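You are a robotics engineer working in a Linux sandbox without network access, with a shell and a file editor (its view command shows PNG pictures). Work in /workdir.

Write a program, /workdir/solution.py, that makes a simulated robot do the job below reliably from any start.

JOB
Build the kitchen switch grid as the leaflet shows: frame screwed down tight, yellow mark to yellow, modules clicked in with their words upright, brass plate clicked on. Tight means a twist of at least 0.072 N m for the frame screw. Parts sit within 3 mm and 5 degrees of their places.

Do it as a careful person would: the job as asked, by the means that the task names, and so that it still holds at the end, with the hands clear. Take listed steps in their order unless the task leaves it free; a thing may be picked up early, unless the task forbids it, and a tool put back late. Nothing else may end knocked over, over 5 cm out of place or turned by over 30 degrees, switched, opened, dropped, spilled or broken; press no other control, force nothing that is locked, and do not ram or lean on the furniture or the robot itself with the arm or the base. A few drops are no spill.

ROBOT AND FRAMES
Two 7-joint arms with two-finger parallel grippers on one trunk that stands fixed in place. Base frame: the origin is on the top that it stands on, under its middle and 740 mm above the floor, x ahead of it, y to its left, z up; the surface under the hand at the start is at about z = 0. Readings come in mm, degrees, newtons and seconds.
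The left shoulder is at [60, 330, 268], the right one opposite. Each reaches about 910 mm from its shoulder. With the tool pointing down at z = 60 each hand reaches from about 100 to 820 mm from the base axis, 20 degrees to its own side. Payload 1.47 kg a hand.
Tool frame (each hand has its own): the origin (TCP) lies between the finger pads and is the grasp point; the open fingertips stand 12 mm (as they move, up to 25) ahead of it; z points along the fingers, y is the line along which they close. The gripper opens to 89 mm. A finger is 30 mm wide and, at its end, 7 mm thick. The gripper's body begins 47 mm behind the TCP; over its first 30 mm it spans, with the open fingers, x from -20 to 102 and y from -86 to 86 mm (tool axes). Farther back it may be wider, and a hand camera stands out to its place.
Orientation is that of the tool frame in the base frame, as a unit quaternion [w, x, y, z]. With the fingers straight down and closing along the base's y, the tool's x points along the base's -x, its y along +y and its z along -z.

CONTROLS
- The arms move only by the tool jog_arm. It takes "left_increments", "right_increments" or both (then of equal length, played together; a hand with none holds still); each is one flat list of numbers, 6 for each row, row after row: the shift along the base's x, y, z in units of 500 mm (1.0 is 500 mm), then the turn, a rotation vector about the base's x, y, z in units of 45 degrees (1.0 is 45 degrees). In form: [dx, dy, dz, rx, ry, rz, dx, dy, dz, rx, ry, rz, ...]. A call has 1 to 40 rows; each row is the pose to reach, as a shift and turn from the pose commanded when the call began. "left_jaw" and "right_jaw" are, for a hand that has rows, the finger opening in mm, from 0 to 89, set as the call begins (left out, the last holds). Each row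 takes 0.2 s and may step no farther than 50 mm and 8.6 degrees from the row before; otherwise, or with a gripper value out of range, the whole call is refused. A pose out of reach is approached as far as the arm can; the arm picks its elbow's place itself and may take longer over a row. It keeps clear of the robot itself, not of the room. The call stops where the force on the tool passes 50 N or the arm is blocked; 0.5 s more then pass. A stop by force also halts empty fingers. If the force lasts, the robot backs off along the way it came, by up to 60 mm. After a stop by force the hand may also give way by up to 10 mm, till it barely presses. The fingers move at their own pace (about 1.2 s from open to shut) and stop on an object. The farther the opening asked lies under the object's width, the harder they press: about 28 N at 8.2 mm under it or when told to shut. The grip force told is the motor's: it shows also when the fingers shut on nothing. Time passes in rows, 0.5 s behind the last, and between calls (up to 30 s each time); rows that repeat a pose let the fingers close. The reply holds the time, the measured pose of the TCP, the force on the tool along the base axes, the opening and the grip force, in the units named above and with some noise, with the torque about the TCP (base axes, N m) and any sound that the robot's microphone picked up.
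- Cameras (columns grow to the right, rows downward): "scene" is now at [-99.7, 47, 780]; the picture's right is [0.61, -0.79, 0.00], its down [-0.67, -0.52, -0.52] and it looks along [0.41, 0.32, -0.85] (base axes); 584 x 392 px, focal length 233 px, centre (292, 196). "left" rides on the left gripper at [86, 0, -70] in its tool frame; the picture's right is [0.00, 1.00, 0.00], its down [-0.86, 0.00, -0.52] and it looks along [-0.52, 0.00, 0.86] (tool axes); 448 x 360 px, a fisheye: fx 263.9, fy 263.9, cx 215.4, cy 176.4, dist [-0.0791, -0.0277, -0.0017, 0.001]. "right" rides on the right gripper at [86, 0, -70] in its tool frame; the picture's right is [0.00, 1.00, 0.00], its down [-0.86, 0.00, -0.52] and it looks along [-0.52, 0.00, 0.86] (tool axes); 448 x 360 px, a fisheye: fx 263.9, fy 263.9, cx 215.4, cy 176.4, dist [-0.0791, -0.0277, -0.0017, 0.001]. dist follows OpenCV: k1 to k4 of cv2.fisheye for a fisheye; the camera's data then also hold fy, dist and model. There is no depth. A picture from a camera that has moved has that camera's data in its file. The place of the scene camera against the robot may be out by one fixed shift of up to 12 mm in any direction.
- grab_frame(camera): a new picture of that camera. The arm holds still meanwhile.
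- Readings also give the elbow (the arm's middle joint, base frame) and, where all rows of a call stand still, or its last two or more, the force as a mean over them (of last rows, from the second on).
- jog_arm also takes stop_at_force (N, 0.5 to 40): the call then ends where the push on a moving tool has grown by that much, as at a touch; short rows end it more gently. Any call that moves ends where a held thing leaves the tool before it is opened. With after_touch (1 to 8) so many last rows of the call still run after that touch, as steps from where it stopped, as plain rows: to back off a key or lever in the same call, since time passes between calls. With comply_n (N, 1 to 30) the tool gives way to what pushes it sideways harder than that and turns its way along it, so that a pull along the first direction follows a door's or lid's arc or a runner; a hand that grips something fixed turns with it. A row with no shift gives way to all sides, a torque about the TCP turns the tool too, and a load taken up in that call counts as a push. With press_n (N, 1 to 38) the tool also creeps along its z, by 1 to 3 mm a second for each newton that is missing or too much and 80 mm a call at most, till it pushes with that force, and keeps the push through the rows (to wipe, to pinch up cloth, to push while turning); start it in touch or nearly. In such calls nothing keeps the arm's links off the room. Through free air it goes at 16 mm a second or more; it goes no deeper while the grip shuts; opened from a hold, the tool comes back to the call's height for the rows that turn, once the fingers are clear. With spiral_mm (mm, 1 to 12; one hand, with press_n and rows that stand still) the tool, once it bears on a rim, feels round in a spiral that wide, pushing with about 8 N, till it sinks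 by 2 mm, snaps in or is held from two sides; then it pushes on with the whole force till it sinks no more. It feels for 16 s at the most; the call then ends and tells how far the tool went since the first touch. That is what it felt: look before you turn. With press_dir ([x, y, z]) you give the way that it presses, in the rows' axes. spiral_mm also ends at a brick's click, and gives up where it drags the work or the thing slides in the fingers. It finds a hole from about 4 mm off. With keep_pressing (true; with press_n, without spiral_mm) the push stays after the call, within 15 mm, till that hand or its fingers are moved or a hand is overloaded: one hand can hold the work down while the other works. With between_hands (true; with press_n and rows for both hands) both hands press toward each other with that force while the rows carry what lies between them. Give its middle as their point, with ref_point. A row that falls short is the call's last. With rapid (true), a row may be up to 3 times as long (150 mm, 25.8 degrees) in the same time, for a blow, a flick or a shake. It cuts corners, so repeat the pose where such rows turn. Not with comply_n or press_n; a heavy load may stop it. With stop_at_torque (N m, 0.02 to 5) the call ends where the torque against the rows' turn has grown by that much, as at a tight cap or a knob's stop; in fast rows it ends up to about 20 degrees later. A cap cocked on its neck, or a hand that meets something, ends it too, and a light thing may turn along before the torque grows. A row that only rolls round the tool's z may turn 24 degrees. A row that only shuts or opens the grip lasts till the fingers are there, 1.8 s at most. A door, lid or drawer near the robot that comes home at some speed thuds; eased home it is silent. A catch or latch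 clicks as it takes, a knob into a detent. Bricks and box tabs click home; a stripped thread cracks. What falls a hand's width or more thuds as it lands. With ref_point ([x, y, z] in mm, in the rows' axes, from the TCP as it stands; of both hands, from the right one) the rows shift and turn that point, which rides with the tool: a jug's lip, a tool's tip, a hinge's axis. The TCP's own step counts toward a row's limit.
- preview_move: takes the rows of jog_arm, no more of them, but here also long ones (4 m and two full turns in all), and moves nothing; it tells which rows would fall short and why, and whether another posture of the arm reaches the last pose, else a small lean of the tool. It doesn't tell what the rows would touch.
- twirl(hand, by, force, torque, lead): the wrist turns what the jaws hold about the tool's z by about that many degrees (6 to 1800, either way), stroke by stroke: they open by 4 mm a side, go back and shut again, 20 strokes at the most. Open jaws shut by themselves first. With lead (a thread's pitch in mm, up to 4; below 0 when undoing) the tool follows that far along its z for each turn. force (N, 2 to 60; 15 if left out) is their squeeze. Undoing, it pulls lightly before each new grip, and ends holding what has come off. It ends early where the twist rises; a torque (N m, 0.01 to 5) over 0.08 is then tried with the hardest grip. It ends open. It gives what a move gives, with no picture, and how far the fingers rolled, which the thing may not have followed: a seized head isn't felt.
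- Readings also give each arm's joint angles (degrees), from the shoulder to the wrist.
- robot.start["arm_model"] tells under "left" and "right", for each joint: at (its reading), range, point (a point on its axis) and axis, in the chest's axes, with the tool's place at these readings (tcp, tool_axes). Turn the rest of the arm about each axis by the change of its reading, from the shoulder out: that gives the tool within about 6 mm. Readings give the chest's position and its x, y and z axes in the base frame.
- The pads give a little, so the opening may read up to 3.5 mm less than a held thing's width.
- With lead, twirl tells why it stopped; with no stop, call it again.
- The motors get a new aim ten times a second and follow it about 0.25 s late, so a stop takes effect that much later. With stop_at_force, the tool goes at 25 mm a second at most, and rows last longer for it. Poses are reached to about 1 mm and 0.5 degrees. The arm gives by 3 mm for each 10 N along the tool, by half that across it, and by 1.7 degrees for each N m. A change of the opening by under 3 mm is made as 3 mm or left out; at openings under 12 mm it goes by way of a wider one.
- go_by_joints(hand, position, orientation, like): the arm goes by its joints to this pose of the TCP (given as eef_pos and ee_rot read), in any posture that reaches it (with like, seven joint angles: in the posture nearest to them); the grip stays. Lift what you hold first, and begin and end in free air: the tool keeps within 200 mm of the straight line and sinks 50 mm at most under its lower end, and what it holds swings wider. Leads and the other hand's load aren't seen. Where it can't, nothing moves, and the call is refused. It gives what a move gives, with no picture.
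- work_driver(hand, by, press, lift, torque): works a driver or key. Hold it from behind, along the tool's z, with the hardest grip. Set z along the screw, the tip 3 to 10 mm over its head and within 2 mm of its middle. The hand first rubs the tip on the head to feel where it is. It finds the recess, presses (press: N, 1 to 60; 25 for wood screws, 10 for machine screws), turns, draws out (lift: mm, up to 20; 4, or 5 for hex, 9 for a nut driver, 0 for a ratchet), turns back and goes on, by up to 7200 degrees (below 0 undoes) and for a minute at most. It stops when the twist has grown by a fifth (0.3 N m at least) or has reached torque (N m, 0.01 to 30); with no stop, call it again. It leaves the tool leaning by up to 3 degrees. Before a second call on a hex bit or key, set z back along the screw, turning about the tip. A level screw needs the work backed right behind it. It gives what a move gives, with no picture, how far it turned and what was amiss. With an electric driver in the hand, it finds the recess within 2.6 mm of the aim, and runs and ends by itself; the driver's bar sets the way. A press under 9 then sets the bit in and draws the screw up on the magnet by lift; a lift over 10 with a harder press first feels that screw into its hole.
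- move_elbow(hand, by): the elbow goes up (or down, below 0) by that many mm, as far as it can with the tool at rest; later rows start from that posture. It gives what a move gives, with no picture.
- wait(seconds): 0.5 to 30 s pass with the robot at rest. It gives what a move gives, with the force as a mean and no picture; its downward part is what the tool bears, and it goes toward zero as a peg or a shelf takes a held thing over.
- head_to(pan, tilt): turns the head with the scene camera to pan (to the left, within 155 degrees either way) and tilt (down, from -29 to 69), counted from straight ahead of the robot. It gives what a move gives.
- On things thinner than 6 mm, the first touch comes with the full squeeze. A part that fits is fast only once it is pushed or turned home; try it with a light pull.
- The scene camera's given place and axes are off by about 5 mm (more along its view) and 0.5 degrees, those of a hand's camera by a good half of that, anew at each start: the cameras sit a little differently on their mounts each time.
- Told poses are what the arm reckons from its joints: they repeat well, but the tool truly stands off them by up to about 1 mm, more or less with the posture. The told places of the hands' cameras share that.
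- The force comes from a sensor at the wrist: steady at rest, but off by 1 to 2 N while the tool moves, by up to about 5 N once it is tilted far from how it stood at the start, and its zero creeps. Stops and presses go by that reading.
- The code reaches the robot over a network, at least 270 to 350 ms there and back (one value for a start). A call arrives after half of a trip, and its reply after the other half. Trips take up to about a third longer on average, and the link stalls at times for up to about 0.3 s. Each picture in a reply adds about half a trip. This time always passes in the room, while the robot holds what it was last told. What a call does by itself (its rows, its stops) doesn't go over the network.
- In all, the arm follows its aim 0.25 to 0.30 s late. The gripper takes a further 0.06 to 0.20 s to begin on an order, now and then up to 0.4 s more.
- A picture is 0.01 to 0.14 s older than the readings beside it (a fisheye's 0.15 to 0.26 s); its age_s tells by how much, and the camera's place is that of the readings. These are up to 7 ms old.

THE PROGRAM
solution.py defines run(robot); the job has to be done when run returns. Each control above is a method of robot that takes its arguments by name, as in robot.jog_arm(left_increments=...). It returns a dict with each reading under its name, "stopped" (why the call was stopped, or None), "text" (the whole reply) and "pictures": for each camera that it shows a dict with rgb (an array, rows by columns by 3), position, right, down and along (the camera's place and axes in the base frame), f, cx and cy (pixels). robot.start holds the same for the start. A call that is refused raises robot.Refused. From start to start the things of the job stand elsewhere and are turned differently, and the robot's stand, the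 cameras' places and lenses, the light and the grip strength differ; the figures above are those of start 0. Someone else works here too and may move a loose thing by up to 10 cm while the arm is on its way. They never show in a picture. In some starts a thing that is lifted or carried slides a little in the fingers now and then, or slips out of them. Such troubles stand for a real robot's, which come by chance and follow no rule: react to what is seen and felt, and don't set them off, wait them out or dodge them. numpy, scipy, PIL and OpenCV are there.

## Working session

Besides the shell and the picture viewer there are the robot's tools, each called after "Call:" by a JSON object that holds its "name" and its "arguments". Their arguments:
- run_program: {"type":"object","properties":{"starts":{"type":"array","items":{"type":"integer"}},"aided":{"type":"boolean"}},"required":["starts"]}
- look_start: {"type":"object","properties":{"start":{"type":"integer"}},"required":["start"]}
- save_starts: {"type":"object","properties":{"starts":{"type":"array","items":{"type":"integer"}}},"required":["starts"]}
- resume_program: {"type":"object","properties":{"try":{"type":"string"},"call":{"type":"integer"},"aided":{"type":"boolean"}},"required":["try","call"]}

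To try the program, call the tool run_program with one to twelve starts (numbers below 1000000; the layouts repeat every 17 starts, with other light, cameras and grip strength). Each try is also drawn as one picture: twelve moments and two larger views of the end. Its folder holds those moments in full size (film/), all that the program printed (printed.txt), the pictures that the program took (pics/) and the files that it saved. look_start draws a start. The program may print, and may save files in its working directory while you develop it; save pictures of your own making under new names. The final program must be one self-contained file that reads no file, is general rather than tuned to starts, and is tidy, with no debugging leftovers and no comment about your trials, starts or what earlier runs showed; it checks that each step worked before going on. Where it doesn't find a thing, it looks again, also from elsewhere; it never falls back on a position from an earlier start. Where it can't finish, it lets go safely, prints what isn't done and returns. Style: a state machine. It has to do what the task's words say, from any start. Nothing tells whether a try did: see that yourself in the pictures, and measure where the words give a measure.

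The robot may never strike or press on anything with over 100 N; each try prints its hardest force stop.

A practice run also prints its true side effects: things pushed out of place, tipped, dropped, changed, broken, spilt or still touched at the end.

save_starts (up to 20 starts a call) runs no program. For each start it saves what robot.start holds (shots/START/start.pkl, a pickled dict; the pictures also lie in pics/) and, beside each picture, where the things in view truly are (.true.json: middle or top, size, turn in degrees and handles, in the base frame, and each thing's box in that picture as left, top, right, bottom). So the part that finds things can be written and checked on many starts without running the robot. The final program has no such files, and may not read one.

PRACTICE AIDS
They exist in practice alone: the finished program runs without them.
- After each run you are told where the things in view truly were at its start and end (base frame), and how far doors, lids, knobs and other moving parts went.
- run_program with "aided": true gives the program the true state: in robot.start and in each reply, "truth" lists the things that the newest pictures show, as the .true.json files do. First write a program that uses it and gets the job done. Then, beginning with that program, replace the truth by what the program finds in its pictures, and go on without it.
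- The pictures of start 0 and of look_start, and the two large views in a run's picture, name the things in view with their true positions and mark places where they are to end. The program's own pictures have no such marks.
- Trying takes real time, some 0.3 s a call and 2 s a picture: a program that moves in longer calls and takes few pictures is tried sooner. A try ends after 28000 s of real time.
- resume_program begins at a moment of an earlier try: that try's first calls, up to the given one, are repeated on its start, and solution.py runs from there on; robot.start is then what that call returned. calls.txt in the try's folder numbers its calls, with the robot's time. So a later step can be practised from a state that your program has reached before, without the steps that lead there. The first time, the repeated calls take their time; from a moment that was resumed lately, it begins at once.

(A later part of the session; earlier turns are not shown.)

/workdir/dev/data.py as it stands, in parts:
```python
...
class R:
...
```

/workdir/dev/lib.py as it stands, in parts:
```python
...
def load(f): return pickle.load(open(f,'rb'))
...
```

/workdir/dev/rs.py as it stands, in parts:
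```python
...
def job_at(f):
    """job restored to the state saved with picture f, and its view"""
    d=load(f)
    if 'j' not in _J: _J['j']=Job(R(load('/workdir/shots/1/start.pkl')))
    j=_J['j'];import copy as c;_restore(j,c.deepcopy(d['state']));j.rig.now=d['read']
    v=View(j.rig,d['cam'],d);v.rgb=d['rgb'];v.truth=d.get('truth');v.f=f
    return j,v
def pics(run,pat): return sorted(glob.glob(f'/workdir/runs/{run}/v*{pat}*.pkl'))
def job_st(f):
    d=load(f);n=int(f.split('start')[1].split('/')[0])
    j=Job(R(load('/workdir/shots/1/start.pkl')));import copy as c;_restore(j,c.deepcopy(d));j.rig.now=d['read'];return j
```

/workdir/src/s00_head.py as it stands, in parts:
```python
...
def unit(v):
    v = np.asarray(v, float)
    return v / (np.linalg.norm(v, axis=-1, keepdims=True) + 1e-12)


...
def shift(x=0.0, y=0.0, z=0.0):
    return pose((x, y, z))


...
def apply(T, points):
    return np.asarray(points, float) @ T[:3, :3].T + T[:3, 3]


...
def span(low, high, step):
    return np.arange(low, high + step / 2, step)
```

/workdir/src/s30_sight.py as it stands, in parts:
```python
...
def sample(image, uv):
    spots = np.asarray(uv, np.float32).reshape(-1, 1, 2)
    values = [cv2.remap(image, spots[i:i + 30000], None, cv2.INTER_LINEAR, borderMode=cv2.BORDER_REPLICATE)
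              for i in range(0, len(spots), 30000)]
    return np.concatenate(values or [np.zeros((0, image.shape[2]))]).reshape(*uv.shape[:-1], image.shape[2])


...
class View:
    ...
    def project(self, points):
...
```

```bash
cd /workdir; cat src/s70_fit.py src/s80_job.py
```

```text
# ---------------------------------------------------------------- fitting the parts

TIGHT = 0.2        # N m; well over the 0.072 that is asked and far from harming the thread
PITCH = 0.7        # of the screws


class Fitter:
    """The steps of the leaflet, each for a thing that a hand holds end-on."""

    def __init__(self, rig, bench, hands):
        self.rig, self.bench, self.hands = rig, bench, hands

    def side_view(self, hand, point):
        """The other hand's picture of a point, taken across this hand's own line of sight."""
        other, own = OTHER[hand], heading(-self.rig.tool(hand)[:3, 0])
        self.rig.jaws(other, 89)
        runs = [[eye_on(point, distance, own + yaw, tilt)] for distance, tilt in ((250, 25), (300, 20), (340, 5))
                for yaw in (90, -90, 65, -65, 115, -115, 40, -40, 140, -140)]
        try:
            self.rig.reach(other, runs, gap=25, together=True)
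        except Trouble:
            return []
        return [self.bench.snap(other)]

    def come_over(self, thing, seat, above):
        """Carry a held thing to some way over its seat; gives the pose of the seat that suits the arm."""
        rig, bench, hand = self.rig, self.bench, thing.hand
        outward = bench.box[:3, 3] - rig.arms[hand].foot
        seats = sorted(bench.seats(thing.kind, seat), key=lambda T: -outward @ (T @ inverse(thing.in_hand))[:3, 0])
        runs = [[shift(z=z) @ T @ inverse(thing.in_hand) for z in (above + 35, -5)] for T in seats]
        if rig.postures(hand, runs, skip=bench.built())[1].max() <= 0:
            raise Askew(f'the {hand} hand cannot fit the {thing.name} from this grip')
        seat = seats[rig.reach(hand, runs, skip=bench.built())]
        rig.move(hand, shift(z=above + 6) @ seat @ inverse(thing.in_hand))
        return seat

    def line_up(self, thing, place, above):
        """Bring a held thing to hang right over its seat; gives the tool's pose that would seat it."""
        rig, bench, hand = self.rig, self.bench, thing.hand
        seat = self.come_over(thing, place, above)
        own = bench.snap(hand)
        if thing.kind is MODULE and word_below(own, rig.tool(hand) @ thing.in_hand) < -0.15:
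            thing.in_hand = thing.in_hand @ turn(Z, 180)
            seat = self.come_over(thing, place, above)
            own = bench.snap(hand)
        goal = seat @ inverse(thing.in_hand)
        for again in range(3):
            views = [bench.snap(hand) if again else own] + self.side_view(hand, apply(seat, (0, 0, 15)))
            off = bench.measure_held(thing, views, True)[0]
            before, goal = goal, off @ seat @ inverse(thing.in_hand)
            if -goal[2, 2] < np.cos(np.radians(20)):
                raise Askew(f'the {thing.name} sits askew in the fingers')
            if not rig.allows(hand, shift(z=-12) @ goal):
                rig.park(OTHER[hand], rig.joints(hand))
            rig.move(hand, shift(z=above) @ goal, 10)
            if np.less(apart(before, goal), (4, 3)).all():
                break
        return goal

    def feel_in(self, thing, goal, force, inside, stuck):
        """Lower a thing to a touch; feel round if it then stands more than 'inside' over its seat."""
        rig, hand = self.rig, thing.hand
        rig.touch(hand, shift(z=-4) @ goal, 3, 1.5)
        if rig.over(hand, goal) > inside:
            rig.jog(hand, hold=2, press_n=force, spiral_mm=3, press_dir=[0, 0, -1])
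        if rig.over(hand, goal) > stuck:
            rig.ease(hand)
            self.hands.withdraw(hand, 40)
            raise Trouble(f'the {thing.name} does not go into its place')

    def click_home(self, hand, goal):
        """Press ever harder till it clicks, with all that the arm may give if need be."""
        rig = self.rig
        clicked = any(rig.press(hand, force, rows, give) for force, rows, give
                      in ((5, 3, 2), (14, 8, 2), (26, 8, 3), (38, 8, 3), (38, 8, 1.5)))
        for _ in range(0 if clicked else 3):
            reply = rig.jog(hand, rig.tool(hand) @ shift(z=1.2), hold=2, comply_n=2)
            clicked = clicks(reply)
            if clicked or reply['stopped']:
                break
        return clicked and rig.over(hand, goal) < 3

    def stand_over(self, point, opening, yaws):
        """Bring the nearer hand, empty, over a point of the assembly; gives it and its pose with the tips there."""
        rig, tips = self.rig, point + finger_reach(opening) * Z
        trouble = None
        for hand in sorted(HANDS, key=lambda h: np.linalg.norm(rig.tool(h)[:3, 3] - tips)):
            rig.jaws(hand, opening)
            goals = sorted((down(tips, yaw) for yaw in yaws), key=lambda T: apart(T, rig.tool(hand))[1])
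            try:
                goal = goals[rig.reach(hand, [[shift(z=35) @ T, T] for T in goals], skip=self.bench.built())]
                rig.move(hand, shift(z=14) @ goal)
                return hand, goal
            except Trouble as refusal:
                trouble = refusal
        raise trouble

    def frame(self, thing):
        hand = thing.hand
        self.feel_in(thing, self.line_up(thing, thing.seat, 20), 6, 2, 2.5)
        self.rig.ease(hand)
        self.hands.let_go(thing)
        self.hands.withdraw(hand, 110)
        self.bench.frame = self.bench.see_seated(thing, hand)
        self.bench.lay(thing, self.bench.frame)

    def screw(self, thing):
        """Feel the screw into its hole."""
        goal = self.line_up(thing, thing.seat, 27)
        self.feel_in(thing, goal, 3, 4.5, 12)
        self.rig.ease(thing.hand)
        self.bench.lay(thing, goal @ thing.in_hand)
        self.hands.let_go(thing, 20)

    def run_down(self, screw):
        """Turn a screw that stands in its hole down with the fingers."""
        rig = self.rig
        hand = min(HANDS, key=lambda h: np.linalg.norm(rig.tool(h)[:3, 3] - screw.last))
        goal = down(screw.pose[:3, 3] + finger_reach(20) * Z, heading(-rig.tool(hand)[:3, 0]))
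        if apart(goal, rig.tool(hand))[0] < 20:
            rig.move(hand, shift(z=8) @ goal, 3)
        else:
            hand, goal = self.stand_over(screw.pose[:3, 3], 20, range(0, 360, 45))
        rig.touch(hand, shift(z=-4) @ goal, 2, 1)
        goal = shift(z=rig.over(hand, goal)) @ goal
        rig.move(hand, shift(z=3) @ goal)
        if abs(rig.jaws(hand, 0) - screw.grip.width) > 2:
            rig.jaws(hand, 20)
            self.hands.withdraw(hand, 40)
            self.bench.forget(screw)
            raise Trouble(f'the {screw.name} does not stand in its hole')
        for lead in (PITCH, PITCH / 10, PITCH / 10, PITCH / 10):    # lower down the fingers would meet the frame
            why = rig.call('twirl', hand=hand, by=950, force=15, lead=lead)['stopped'] or ''
            rig.aim[hand] = rig.tool(hand)
            if any(float(twist) > 0.04 for twist in re.findall(r'([\d.]+) N m', why)):
                break
            rig.move(hand, shift(z=1.3) @ goal)
        self.hands.withdraw(hand, 40)

    def tighten(self, driver, screw):
        rig, hand = self.rig, driver.hand
        for _ in range(4):
            goal = self.line_up(driver, np.add(screw.seat, (0, 0, 4)), 8)
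            reply = rig.call('work_driver', hand=hand, by=2400, press=10, lift=4, torque=TIGHT)
            rig.aim[hand], low = rig.tool(hand), rig.over(hand, goal) < 2.5
            rig.move(hand, shift(z=30) @ rig.tool(hand), 10)
            if 'twist' in (reply['stopped'] or '') and low:
                return
        raise Trouble(f'the {screw.name} does not come tight')

    def module(self, thing):
        rig, hand = self.rig, thing.hand
        goal = self.line_up(thing, thing.seat, 28)
        self.feel_in(thing, goal, 8, 18, 18)
        clicked = self.click_home(hand, goal)
        rig.ease(hand)
        if not clicked and not (rig.touch(hand, shift(z=8) @ rig.tool(hand), 4) and rig.over(hand, goal) < 3):
            self.hands.withdraw(hand, 40)
            raise Trouble(f'the {thing.name} does not click in')
        self.hands.let_go(thing, 42)
        self.bench.lay(thing, self.bench.seats(MODULE, thing.seat)[0])
        self.hands.withdraw(hand)

    def plate(self, thing):
        """Let the plate down over the modules' heads."""
        hand = thing.hand
        goal = self.line_up(thing, thing.seat, 24)
        self.rig.touch(hand, goal, 3, 1)
        self.hands.let_go(thing, 44)
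        self.bench.lay(thing, goal @ thing.in_hand)
        self.hands.withdraw(hand, 40)

    def press_plate(self, thing):
        """Push on the plate's middle with shut fingers; rub it round first if it lies on the heads."""
        rig, frame = self.rig, self.bench.frame
        hand, goal = self.stand_over(apply(frame, thing.seat), 0, heading(frame[:3, 0]) + np.array([0, 180]))
        rig.touch(hand, shift(z=-2) @ goal, 3, 1)
        rig.press(hand, 4, 3)
        for radius in (1.0, 2.0, 3.0):
            if rig.over(hand, goal) > 4:
                rig.rub(hand, radius, 5)
        clicked = rig.over(hand, goal) < 4 and self.click_home(hand, goal)
        self.hands.withdraw(hand, 110)
        if not clicked:
            raise Trouble('the plate does not click on')
        self.bench.see_seated(thing, hand)


# ---------------------------------------------------------------- the state machine

class State(Enum):
    FIND_BOX = auto()
    SURVEY = auto()
    NEXT = auto()
    FIND = auto()
    PICK = auto()
    HAND_OVER = auto()
    SHIFT = auto()
    FIT = auto()
    SECURE = auto()
    PUT_BACK = auto()
    RECOVER = auto()
    GIVE_UP = auto()
    CLEAR = auto()
    END = auto()


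MOST_TROUBLES, MOST_TURNS = 8, 45      # in one step of the leaflet


class Job:
    """Each state is a method that does its part, checks it and names the next state."""

    def __init__(self, robot):
        self.rig = Rig(robot)
        self.things = leaflet_steps()
        self.bench = Bench(self.rig, self.things)
        self.hands = Hands(self.rig, self.bench)
        self.fitter = Fitter(self.rig, self.bench, self.hands)
        self.thing = self.trouble = None
        self.troubles, self.turns, self.surveyed, self.tight = 0, 0, False, []

    def run(self, state=State.FIND_BOX):
        while state is not State.END:
            try:
                state = getattr(self, state.name.lower())()
            except Trouble as trouble:
                print(f'{state.name}: {trouble}')
                self.trouble, self.troubles = trouble, self.troubles + 1
                state = {State.GIVE_UP: State.CLEAR, State.CLEAR: State.END}.get(
                    state, State.RECOVER if self.troubles < MOST_TROUBLES else State.GIVE_UP)
        self.report()

    def report(self):
        undone = [f'{thing.name} not fitted' for thing in self.things if not thing.done and thing.kind is not DRIVER]
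        undone += [f'{thing.name} not tight' for thing in self.things if thing.kind is SCREW and thing not in self.tight]
        undone += [f'{thing.name} not put back' for thing in self.things if thing.kind is DRIVER and self.astray(thing)]
        print('Not done: ' + ', '.join(undone) if undone else 'The switch grid is built.')

    @staticmethod
    def astray(tool):
        if tool.home is None or tool.pose is None:
            return tool.home is not None
        return np.linalg.norm(tool.last - apply(tool.home, (0, 0, tool.kind.middle))) > 30 \
            or tool.pose[:3, 2] @ tool.home[:3, 2] < np.cos(np.radians(15))

    def find_box(self):
        for pan, tilt in ((None, None), (0, 58), (35, 58), (-35, 58), (0, 40)):
            if pan is not None:
                self.rig.call('head_to', pan=pan, tilt=tilt)
            if self.bench.spot_box(self.bench.snap('scene')):
                return State.SURVEY
        raise Trouble('the box and the leaflet are not in sight')

    def survey(self):
        bench, views = self.bench, []
        for hand in HANDS:
            self.rig.jaws(hand, 89)
            ahead = heading(bench.box[:3, 3] - self.rig.arms[hand].foot)
            for yaw, tilt in ((-110, 0), (-30, -5), (40, 5), (110, -10)):
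                views += bench.look(apply(bench.box, (0, 0, 45)), 215, tilt, (ahead + yaw, ahead + 0.7 * yaw), (hand,))
        views += bench.sweep()
        bench.calibrate(views)
        bench.survey(views)
        self.surveyed = True
        return State.NEXT

    def next(self):
        """Choose what to do from how the first unfinished thing lies or is held."""
        thing = next((thing for thing in self.things
                      if not thing.done or thing.kind is DRIVER and self.astray(thing)), None)
        if thing is not self.thing:
            self.thing, self.troubles, self.turns = thing, 0, 0
        self.turns += 1
        if thing is None:
            return State.CLEAR
        if self.turns > MOST_TURNS:
            return State.GIVE_UP
        if thing.hand is None:
            if thing.pose is not None and thing.rest is None:
                return State.SECURE
            return State.FIND if thing.pose is None else State.PICK
        if thing.grip.use == 'shift':
            return State.SHIFT
        if thing.grip.use == 'pass':
            return State.PUT_BACK if thing.done else State.HAND_OVER
        return State.HAND_OVER if thing.done else State.FIT

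    def find(self):
        thing = self.thing
        self.bench.find(thing, thing.last if len(thing.failed) >= 3 else None)
        thing.failed = ()
        return State.PICK

    def pick(self):
        self.hands.pick(self.thing)
        return State.NEXT

    def hand_over(self):
        self.hands.hand_over(self.thing)
        return State.NEXT

    def shift(self):
        self.hands.set_aside(self.thing)
        return State.NEXT

    def fit(self):
        thing, fitter = self.thing, self.fitter
        if thing.kind is DRIVER:
            for screw in self.things:
                if screw.kind is SCREW and screw not in self.tight:
                    fitter.tighten(thing, screw)
                    self.tight.append(screw)
        else:
            {FRAME: fitter.frame, SCREW: fitter.screw, MODULE: fitter.module, PLATE: fitter.plate}[thing.kind](thing)
        thing.done = thing.kind not in (SCREW, PLATE)
        return State.NEXT

    def secure(self):
        """Fasten a screw or the plate, which the hand has only put in place."""
        (self.fitter.run_down if self.thing.kind is SCREW else self.fitter.press_plate)(self.thing)
        self.thing.done = True
        return State.NEXT

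    def put_back(self):
        self.hands.put_back(self.thing)
        return State.NEXT

    def recover(self):
        """Get the hands free, and see whether the thing is still in them."""
        rig, thing = self.rig, self.thing
        if not self.surveyed:
            return State.FIND_BOX
        rig.call('wait', seconds=0.5)
        if thing.hand and not self.hands.holds(thing):
            thing.last = apply(rig.tool(thing.hand) @ thing.in_hand, (0, 0, thing.kind.middle))
            self.hands.let_go(thing)
        for hand in HANDS:
            rig.ease(hand)
            rig.aim[hand] = rig.tool(hand)
            if min(rig.room_gap(hand, None)[0], rig.arm_gap(hand, None)[0]) < 12:
                rig.jog(hand, rig.tool(hand) @ shift(z=-45), 15)
        if thing.hand and (isinstance(self.trouble, Askew) or self.troubles % 3 == 0):
            return State.SHIFT
        if thing.rest and len(thing.failed) >= 3:
            self.bench.forget(thing)
        return State.NEXT

    def give_up(self):
        """Put down what is held."""
        if self.thing and self.hands.holds(self.thing):
            self.hands.set_aside(self.thing)
        return State.CLEAR

    def clear(self):
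        for hand in HANDS:
            self.rig.park(hand, self.rig.joints(OTHER[hand]))
        return State.END


def run(robot):
    Job(robot).run()
```

```bash
cd /workdir; cat dev/x1.py dev/hook.py dev/ed.py dev/rs.py; ls runs | tail -20; ls runs/028_start3 | head -60; df -h /workdir | tail -1
```

```text
import pickle,glob,base64
C=pickle.load(open('cases.pk','rb'))
ST={}
for n in (12,15):
    p=pickle.load(open(f'/workdir/shots/{n}/start.pkl','rb'))['left_eef_pos']
    ST[round(p[1])]=pickle.load(open(glob.glob(f'/workdir/runs/028_start{n}/s*pick_frame.st')[0],'rb'))
src=''.join(open(f).read() for f in sorted(glob.glob('/workdir/src/s*.py')))+open('hook.py').read()
src+=f'''
CASES={C!r}
ST=_pk.loads(_b64.b64decode("{base64.b64encode(pickle.dumps(ST)).decode()}"))
def run(robot):
    job=Job(robot);rig=job.rig;key=round(robot.start['left_eef_pos'][1]);aim=dict(rig.aim);_restore(job,ST[key]);rig.aim=aim
    _S['job'],_S['tag']=job,'x'
    hand='right' if key<200 else 'left'
    opt=Hands.options;Hands.options=lambda s,t,T,g,hands=None:opt(s,t,T,g,(hand,))
    Hands.leads_on=lambda *a:True
    job.hands.pick(job.things[5])
    def go(h,q):
        try:
            rig.follow(h,[np.array(q,float)]);return 'ok'
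        except Trouble as t: return 'NO' if 'refused' in str(t) else 'stop'
    def trav(h,q):
        q=np.array(q,float);r=rig.route(h,q) or [q];out=[]
        for x in r:
            o=go(h,x)
            if o!='ok':
                a=rig.joints(h);o+=str([go(h,a+(x-a)*f) for f in (.25,.5,.75,1)])
            out.append(o)
        return ' '.join(out)
    def up(h,q,z): return rig.arms[h].solve([shift(z=z)@rig.arms[h].tcp(q)],q)[0][0]
    for name,h,a,b,o,w,ow in CASES:
        if h!=hand or 's0573' in name: continue
        a,b=np.array(a),np.array(b);oh=OTHER[h]
        far=[-30,-25,0,130,0,75,0]
        print(name,'setup',trav(oh,far),trav(h,a))
        r=go(h,b);print(' alone direct',r)
        if r=='ok':
            print(' back',trav(h,a),'other',trav(oh,o));r=go(h,b);print(' direct',r)
        if r!='ok':
            for f in (.9,.75,.5,.25):
                r=go(h,a+(b-a)*f);print('  part',f,r)
                if r=='ok': print('  rest',go(h,b),'back',trav(h,a));break
            c=b.copy();c[6]=a[6];print('  no J7',go(h,c),'then',go(h,b),'back',trav(h,a))
            print('  raised',go(h,up(h,a,70)),go(h,up(h,b,70)),go(h,b),'w',rig.width(h))
'''
open('/workdir/solution.py','w').write(src)


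# ---- development hooks (never part of the final program)
import pickle as _pk, time as _time, traceback as _tb, base64 as _b64
_log = open('log.txt', 'w')
_S = dict(n=0, job=None, truth={}, k=0)
def _say(*a):
    print(*a, file=_log, flush=True)
def _r(v, d=1): return np.round(np.asarray(v, float), d).tolist()
def _err(A, B):
    D = inverse(B) @ A; return _r(np.r_[D[:3, 3], np.degrees(Rotation.from_matrix(D[:3, :3]).as_rotvec())])
_call = Rig.call
def _call2(self, control, **k):
    try: r = _call(self, control, **k)
    except Trouble as e:
        _say('   REFUSED', control, e); raise
    _S['n'] += 1
    if control == 'preview_move':
        _say(f"  {_S['n']} preview", r['text'][:200]); return r
    if control == 'grab_frame':
        _S['truth'] = r.get('truth'); return r
    h = k.get('hand') or ('left' if 'left_increments' in k else 'right')
    o = {a: (round(b, 2) if isinstance(b, float) else b) for a, b in k.items() if a not in ('hand', 'position', 'orientation', 'like') and 'incr' not in a}
    if h + '_increments' in k: o['d'] = _r(np.array(k[h + '_increments'][-6:]) * [500, 500, 500, 45, 45, 45])
    extra = [l for l in r['text'].split('\n') if not l.startswith(('left_', 'right_', 'chest', 'head', 't:', 'stopped', 'truth', 'stops so', 'left joints', 'right joints'))]
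    _say(f"  {_S['n']} t{r['t']:.0f} {control[:5]} {h[0]}", o, _r(r[h + '_eef_pos']), 'F', r[h + '_force'], 'Tz', r[h + '_ft_torque'][2], 'w', r[h + '_grip_width'], (r['stopped'] or '')[:110], ' '.join(extra)[:260])
    return r
Rig.call = _call2
def _state(job):
    ts = job.things; ks = lambda t: (t.kind.rests.index(t.rest) if t.rest in t.kind.rests else None)
    return dict(things=[dict(pose=t.pose, rest=ks(t), last=t.last, home=t.home, hand=t.hand, in_hand=t.in_hand, done=t.done,
                             grip=t.grip and dict(vars(t.grip))) for t in ts], boxes=job.rig.room.boxes, mounts=dict(job.rig.mounts),
                camera_shift=job.rig.camera_shift, aim=dict(job.rig.aim), load=dict(job.rig.load), box=job.bench.box, leaflet=job.bench.leaflet,
                frame=job.bench.frame, tight=[ts.index(t) for t in job.tight], cur=ts.index(job.thing) if job.thing else None,
                arms={h: vars(a) for h, a in job.rig.arms.items()},
                read={k: v for k, v in job.rig.now.items() if k not in ('pictures', 'text', 'truth', 'arm_model')})
def _restore(job, d):
    for t, e in zip(job.things, d['things']):
        vars(t).update(e); t.rest = None if e['rest'] is None else t.kind.rests[e['rest']]; t.grip = e['grip'] and Grip(**e['grip'])
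    rig, b = job.rig, job.bench
    rig.room.boxes = d['boxes']; rig.mounts.update(d['mounts']); rig.camera_shift = d['camera_shift']; rig.aim = dict(d['aim']); rig.load = dict(d['load'])
    for h in HANDS: vars(rig.arms[h]).update(d['arms'][h])
    b.box, b.leaflet, b.frame = d['box'], d['leaflet'], d['frame']; job.tight = [job.things[i] for i in d['tight']]
    job.thing = None if d['cur'] is None else job.things[d['cur']]; job.surveyed = True
_snap = Bench.snap
def _snap2(self, camera):
    pic = self.rig.call('grab_frame', camera=camera)['pictures'][camera]
    d = dict(pic); d.update(cam=camera, truth=_S['truth'], state=_state(_S['job'])); d['read'] = d['state']['read']
    _pk.dump(d, open(f"v{_S['n']:04d}_{_S['tag']}.pkl", 'wb')); _say(f"  {_S['n']} snap {camera}")
    return View(self.rig, camera, pic)
Bench.snap = _snap2
def _wrap_state(name):
    f = getattr(Job, name)
    def g(self):
        _S['job'], _S['tag'] = self, name + ('_' + self.thing.name.replace(' ', '') if self.thing else '')
        if name != 'next':
            _say(f"== {_S['tag']} call {_S['n']} cpu {_time.process_time():.0f}")
            _pk.dump(_state(self), open(f"s{_S['n']:04d}_{_S['tag']}.st", 'wb'))
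        try: return f(self)
        except Trouble as e:
            _say('!! TROUBLE', type(e).__name__, e); raise
        except Exception:
            _say(_tb.format_exc()); print(_tb.format_exc()[-500:]); return State.END
    setattr(Job, name, g)
for _s in State:
    if _s is not State.END: _wrap_state(_s.name.lower())
_settle = settle
def settle(kind, views, point, *a):
    r = _settle(kind, views, point, *a)
    if len(views) == 1: _say('   settle', round(r[0], 2), 'rest', kind.rests.index(r[2]), _r(apply(r[1], (0, 0, kind.middle)) - point), round(heading((r[1] @ inverse(r[2].pose))[:3, 0])))
    return r
_mh = Bench.measure_held
def _mh2(self, thing, views, over):
    before = thing.in_hand; r = _mh(self, thing, views, over); tool = views[0].tools[thing.hand]; T = tool @ thing.in_hand
    p = thing.grip.tool
    _say('   held', 'vs nominal', _err(thing.in_hand @ p, pose()), 'change', _err(thing.in_hand, before), 'offs', [_r(apply(o, T[:3, 3]) - T[:3, 3]) + [round(heading(o[:3, 0]), 2)] for o in r],
         'like', [round(float(likeness(thing.kind.shape, [v], o @ inverse(r[0]) @ T)[0]), 2) for v, o in zip(views, r)])
    return r
Bench.measure_held = _mh2
_wb = word_below
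def word_below(view, T):
    r = _wb(view, T); _say('   word', round(float(r), 2)); return r
_pick = Hands.hover
def _hover(self, thing):
    h, g, l = _pick(self, thing); T = thing.pose @ g.tool
    _say('   grip', h, g.use, g.width, g.opening, 'lean', round(float(np.degrees(np.arccos(min(1, -T[2, 2]))))), _r(thing.last), l); return h, g, l
Hands.hover = _hover
_RESUME = None
def run(robot):
    if _RESUME:
        d, first = _pk.loads(_b64.b64decode(_RESUME))
        class _Arm(Arm):
            def __init__(self, *a): self.foot = np.zeros(3)
        globals()['Arm'] = _Arm
        st = robot.start; st.setdefault('arm_model', dict.fromkeys(HANDS))
        for k, v in d['read'].items(): st.setdefault(k, v)
        pics = st.setdefault('pictures', {})
        for h in HANDS: pics.setdefault(h, dict(right=X, down=Y, along=Z, position=X))
        job = Job(robot); _restore(job, d); job.run(State[first])
    else:
        job = Job(robot); job.run()
    print('sim', job.rig.now['t'], 'calls', _S['n'])
def sub(f,*pairs):
    p='/workdir/'+f if '/' in f else __import__('glob').glob(f'/workdir/src/{f}*.py')[0]
    s=open(p).read()
    for a,b in zip(pairs[::2],pairs[1::2]):
        assert s.count(a)==1,(f,s.count(a),a[:70])
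        s=s.replace(a,b)
    open(p,'w').write(s)
def between(f,a,b,new):
    p=__import__('glob').glob(f'/workdir/src/{f}*.py')[0];s=open(p).read()
    assert s.count(a)==1,(f,a);i=s.index(a);k=len(s) if b is None else s.index(b,i)
    open(p,'w').write(s[:i]+new+s[k:])
from data import *
from h1 import toolof,TN,MID
src=open('hook.py').read()
exec(src[src.index('def _restore'):src.index('_snap = ')])
_J={}
def job_at(f):
    """job restored to the state saved with picture f, and its view"""
    d=load(f)
    if 'j' not in _J: _J['j']=Job(R(load('/workdir/shots/1/start.pkl')))
    j=_J['j'];import copy as c;_restore(j,c.deepcopy(d['state']));j.rig.now=d['read']
    v=View(j.rig,d['cam'],d);v.rgb=d['rgb'];v.truth=d.get('truth');v.f=f
    return j,v
def pics(run,pat): return sorted(glob.glob(f'/workdir/runs/{run}/v*{pat}*.pkl'))
def job_st(f):
    d=load(f);n=int(f.split('start')[1].split('/')[0])
    j=Job(R(load('/workdir/shots/1/start.pkl')));import copy as c;_restore(j,c.deepcopy(d));j.rig.now=d['read'];return j
027_start13
027_start2
027_start4
027_start5
027_start8
028_start0
028_start11
028_start12
028_start15
028_start3
028_start5
028_start6
028_start8
029_start11
029_start12
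029_start15
029_start3
029_start6
030_start12
030_start15
calls.txt
film
film.png
log.txt
pics
printed.txt
s0000_find_box.st
s0001_survey.st
s0046_pick_frame.st
s0054_fit_frame.st
s0067_pick_leftscrew.st
s0080_hand_over_leftscrew.st
s0090_fit_leftscrew.st
s0100_secure_leftscrew.st
s0108_pick_rightscrew.st
s0118_hand_over_rightscrew.st
s0124_recover_rightscrew.st
s0125_hand_over_rightscrew.st
s0130_recover_rightscrew.st
s0131_hand_over_rightscrew.st
s0136_recover_rightscrew.st
s0137_shift_rightscrew.st
s0144_pick_rightscrew.st
s0154_hand_over_rightscrew.st
s0164_fit_rightscrew.st
s0178_recover_rightscrew.st
s0180_shift_rightscrew.st
s0187_pick_rightscrew.st
s0198_hand_over_rightscrew.st
s0208_fit_rightscrew.st
s0229_recover_rightscrew.st
s0230_fit_rightscrew.st
s0248_secure_rightscrew.st
s0256_pick_screwdriver.st
s0266_hand_over_screwdriver.st
s0276_fit_screwdriver.st
s0301_hand_over_screwdriver.st
s0312_put_back_screwdriver.st
s0318_pick_ovenswitch.st
s0340_shift_ovenswitch.st
s0346_pick_ovenswitch.st
s0355_hand_over_ovenswitch.st
s0366_fit_ovenswitch.st
s0383_pick_hobswitch.st
s0395_recover_hobswitch.st
s0396_pick_hobswitch.st
s0400_recover_hobswitch.st
s0401_find_hobswitch.st
s0407_pick_hobswitch.st
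s0417_hand_over_hobswitch.st
s0427_fit_hobswitch.st
s0444_pick_fridgeswitch.st
s0454_hand_over_fridgeswitch.st
s0465_fit_fridgeswitch.st
s0483_pick_neon.st
s0492_hand_over_neon.st
s0504_fit_neon.st
s0524_pick_middlefuse.st
s0533_hand_over_middlefuse.st
s0544_fit_middlefuse.st
/dev/vda        252G  3.1G   79G   4% /
```

```bash
cd /workdir/dev; cat > q1.py <<'E'
from rs import *
import cv2
fs=pics('028_start3','survey')
print(len(fs))
ims=[load(f)['rgb'] for f in fs[::2]]
while len(ims)%4: ims.append(ims[0]*0)
im=np.vstack([np.hstack(ims[i:i+4]) for i in range(0,len(ims),4)])
cv2.imwrite('a.png',im[...,::-1])
for f in pics('028_start3','pick_brassplate')+pics('028_start3','pick_frame'):print(f)
E
python3 q1.py; ls ../runs/028_start3/film
```

```text
20
/workdir/runs/028_start3/v0626_pick_brassplate.pkl
/workdir/runs/028_start3/v0050_pick_frame.pkl
00_0s.png
01_42s.png
02_78s.png
03_144s.png
04_206s.png
05_400s.png
06_499s.png
07_710s.png
08_1009s.png
09_1249s.png
10_1460s.png
11_1666s.png
```

View /workdir/dev/a.png

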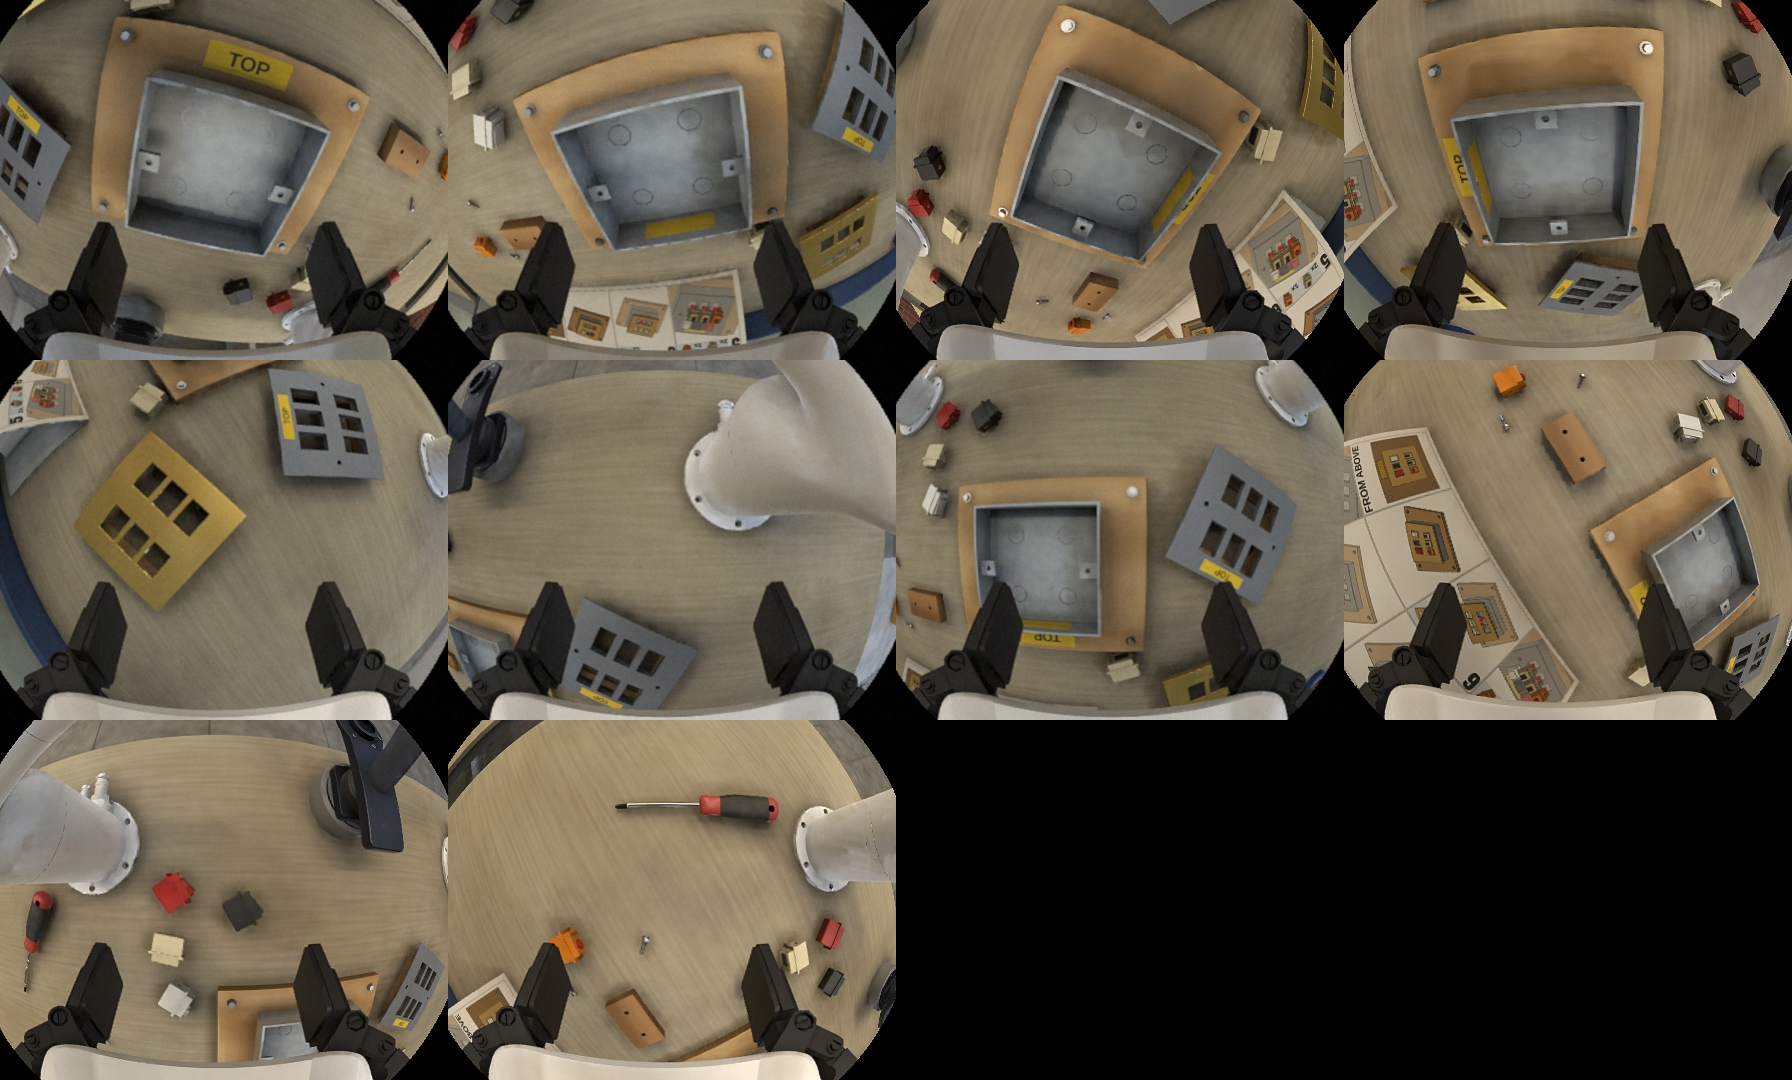

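```bash
cd /workdir/dev; cat > q2.py <<'E'
from rs import *
import cv2
out=[]
def ortho(v,T,h,z):
    xs=span(-h,h,0.5);P=apply(T,np.dstack([*np.meshgrid(xs,xs[::-1]),np.full((len(xs),len(xs)),z)]))
    return sample(v.rgb.astype(np.float32),v.project(P)).astype(np.uint8)
fs=pics('028_start3','survey')
j0=job_st(glob.glob('/workdir/runs/028_start3/s*pick_leftscrew.st')[0]);box=j0.bench.box.copy();mounts=dict(j0.rig.mounts)
j,v=job_at(fs[0]);v.mounts=mounts;out.append(ortho(v,box,130,20))
j,v=job_at(fs[12]);v.mounts=mounts;out.append(ortho(v,box,130,20))
T,half=j0.rig.room.boxes['frame rest'][0];R=T@shift(z=-half[2])
best=[]
for f in pics('028_start3',''):
    n=int(f.split('/v')[-1][:4])
    if n<67 or n>520: continue
    d=load(f)
    if d['cam']=='scene':continue
    e=np.array(d['position']);a=np.array(d['along']);w=R[:3,3]-e
    if a@unit(w)>0.8: best.append((np.linalg.norm(w[:2]),f))
best.sort();print(best[:3])
j,v=job_at(best[0][1]);out.append(ortho(v,R,130,22))
cv2.imwrite('a.png',np.hstack(out)[...,::-1])
E
python3 q2.py
```

```text
[(np.float64(20.800127393885475), '/workdir/runs/028_start3/v0271_hand_over_screwdriver.pkl'), (np.float64(42.47181120790358), '/workdir/runs/028_start3/v0306_hand_over_screwdriver.pkl'), (np.float64(167.7118355482281), '/workdir/runs/028_start3/v0124_hand_over_rightscrew.pkl')]
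```

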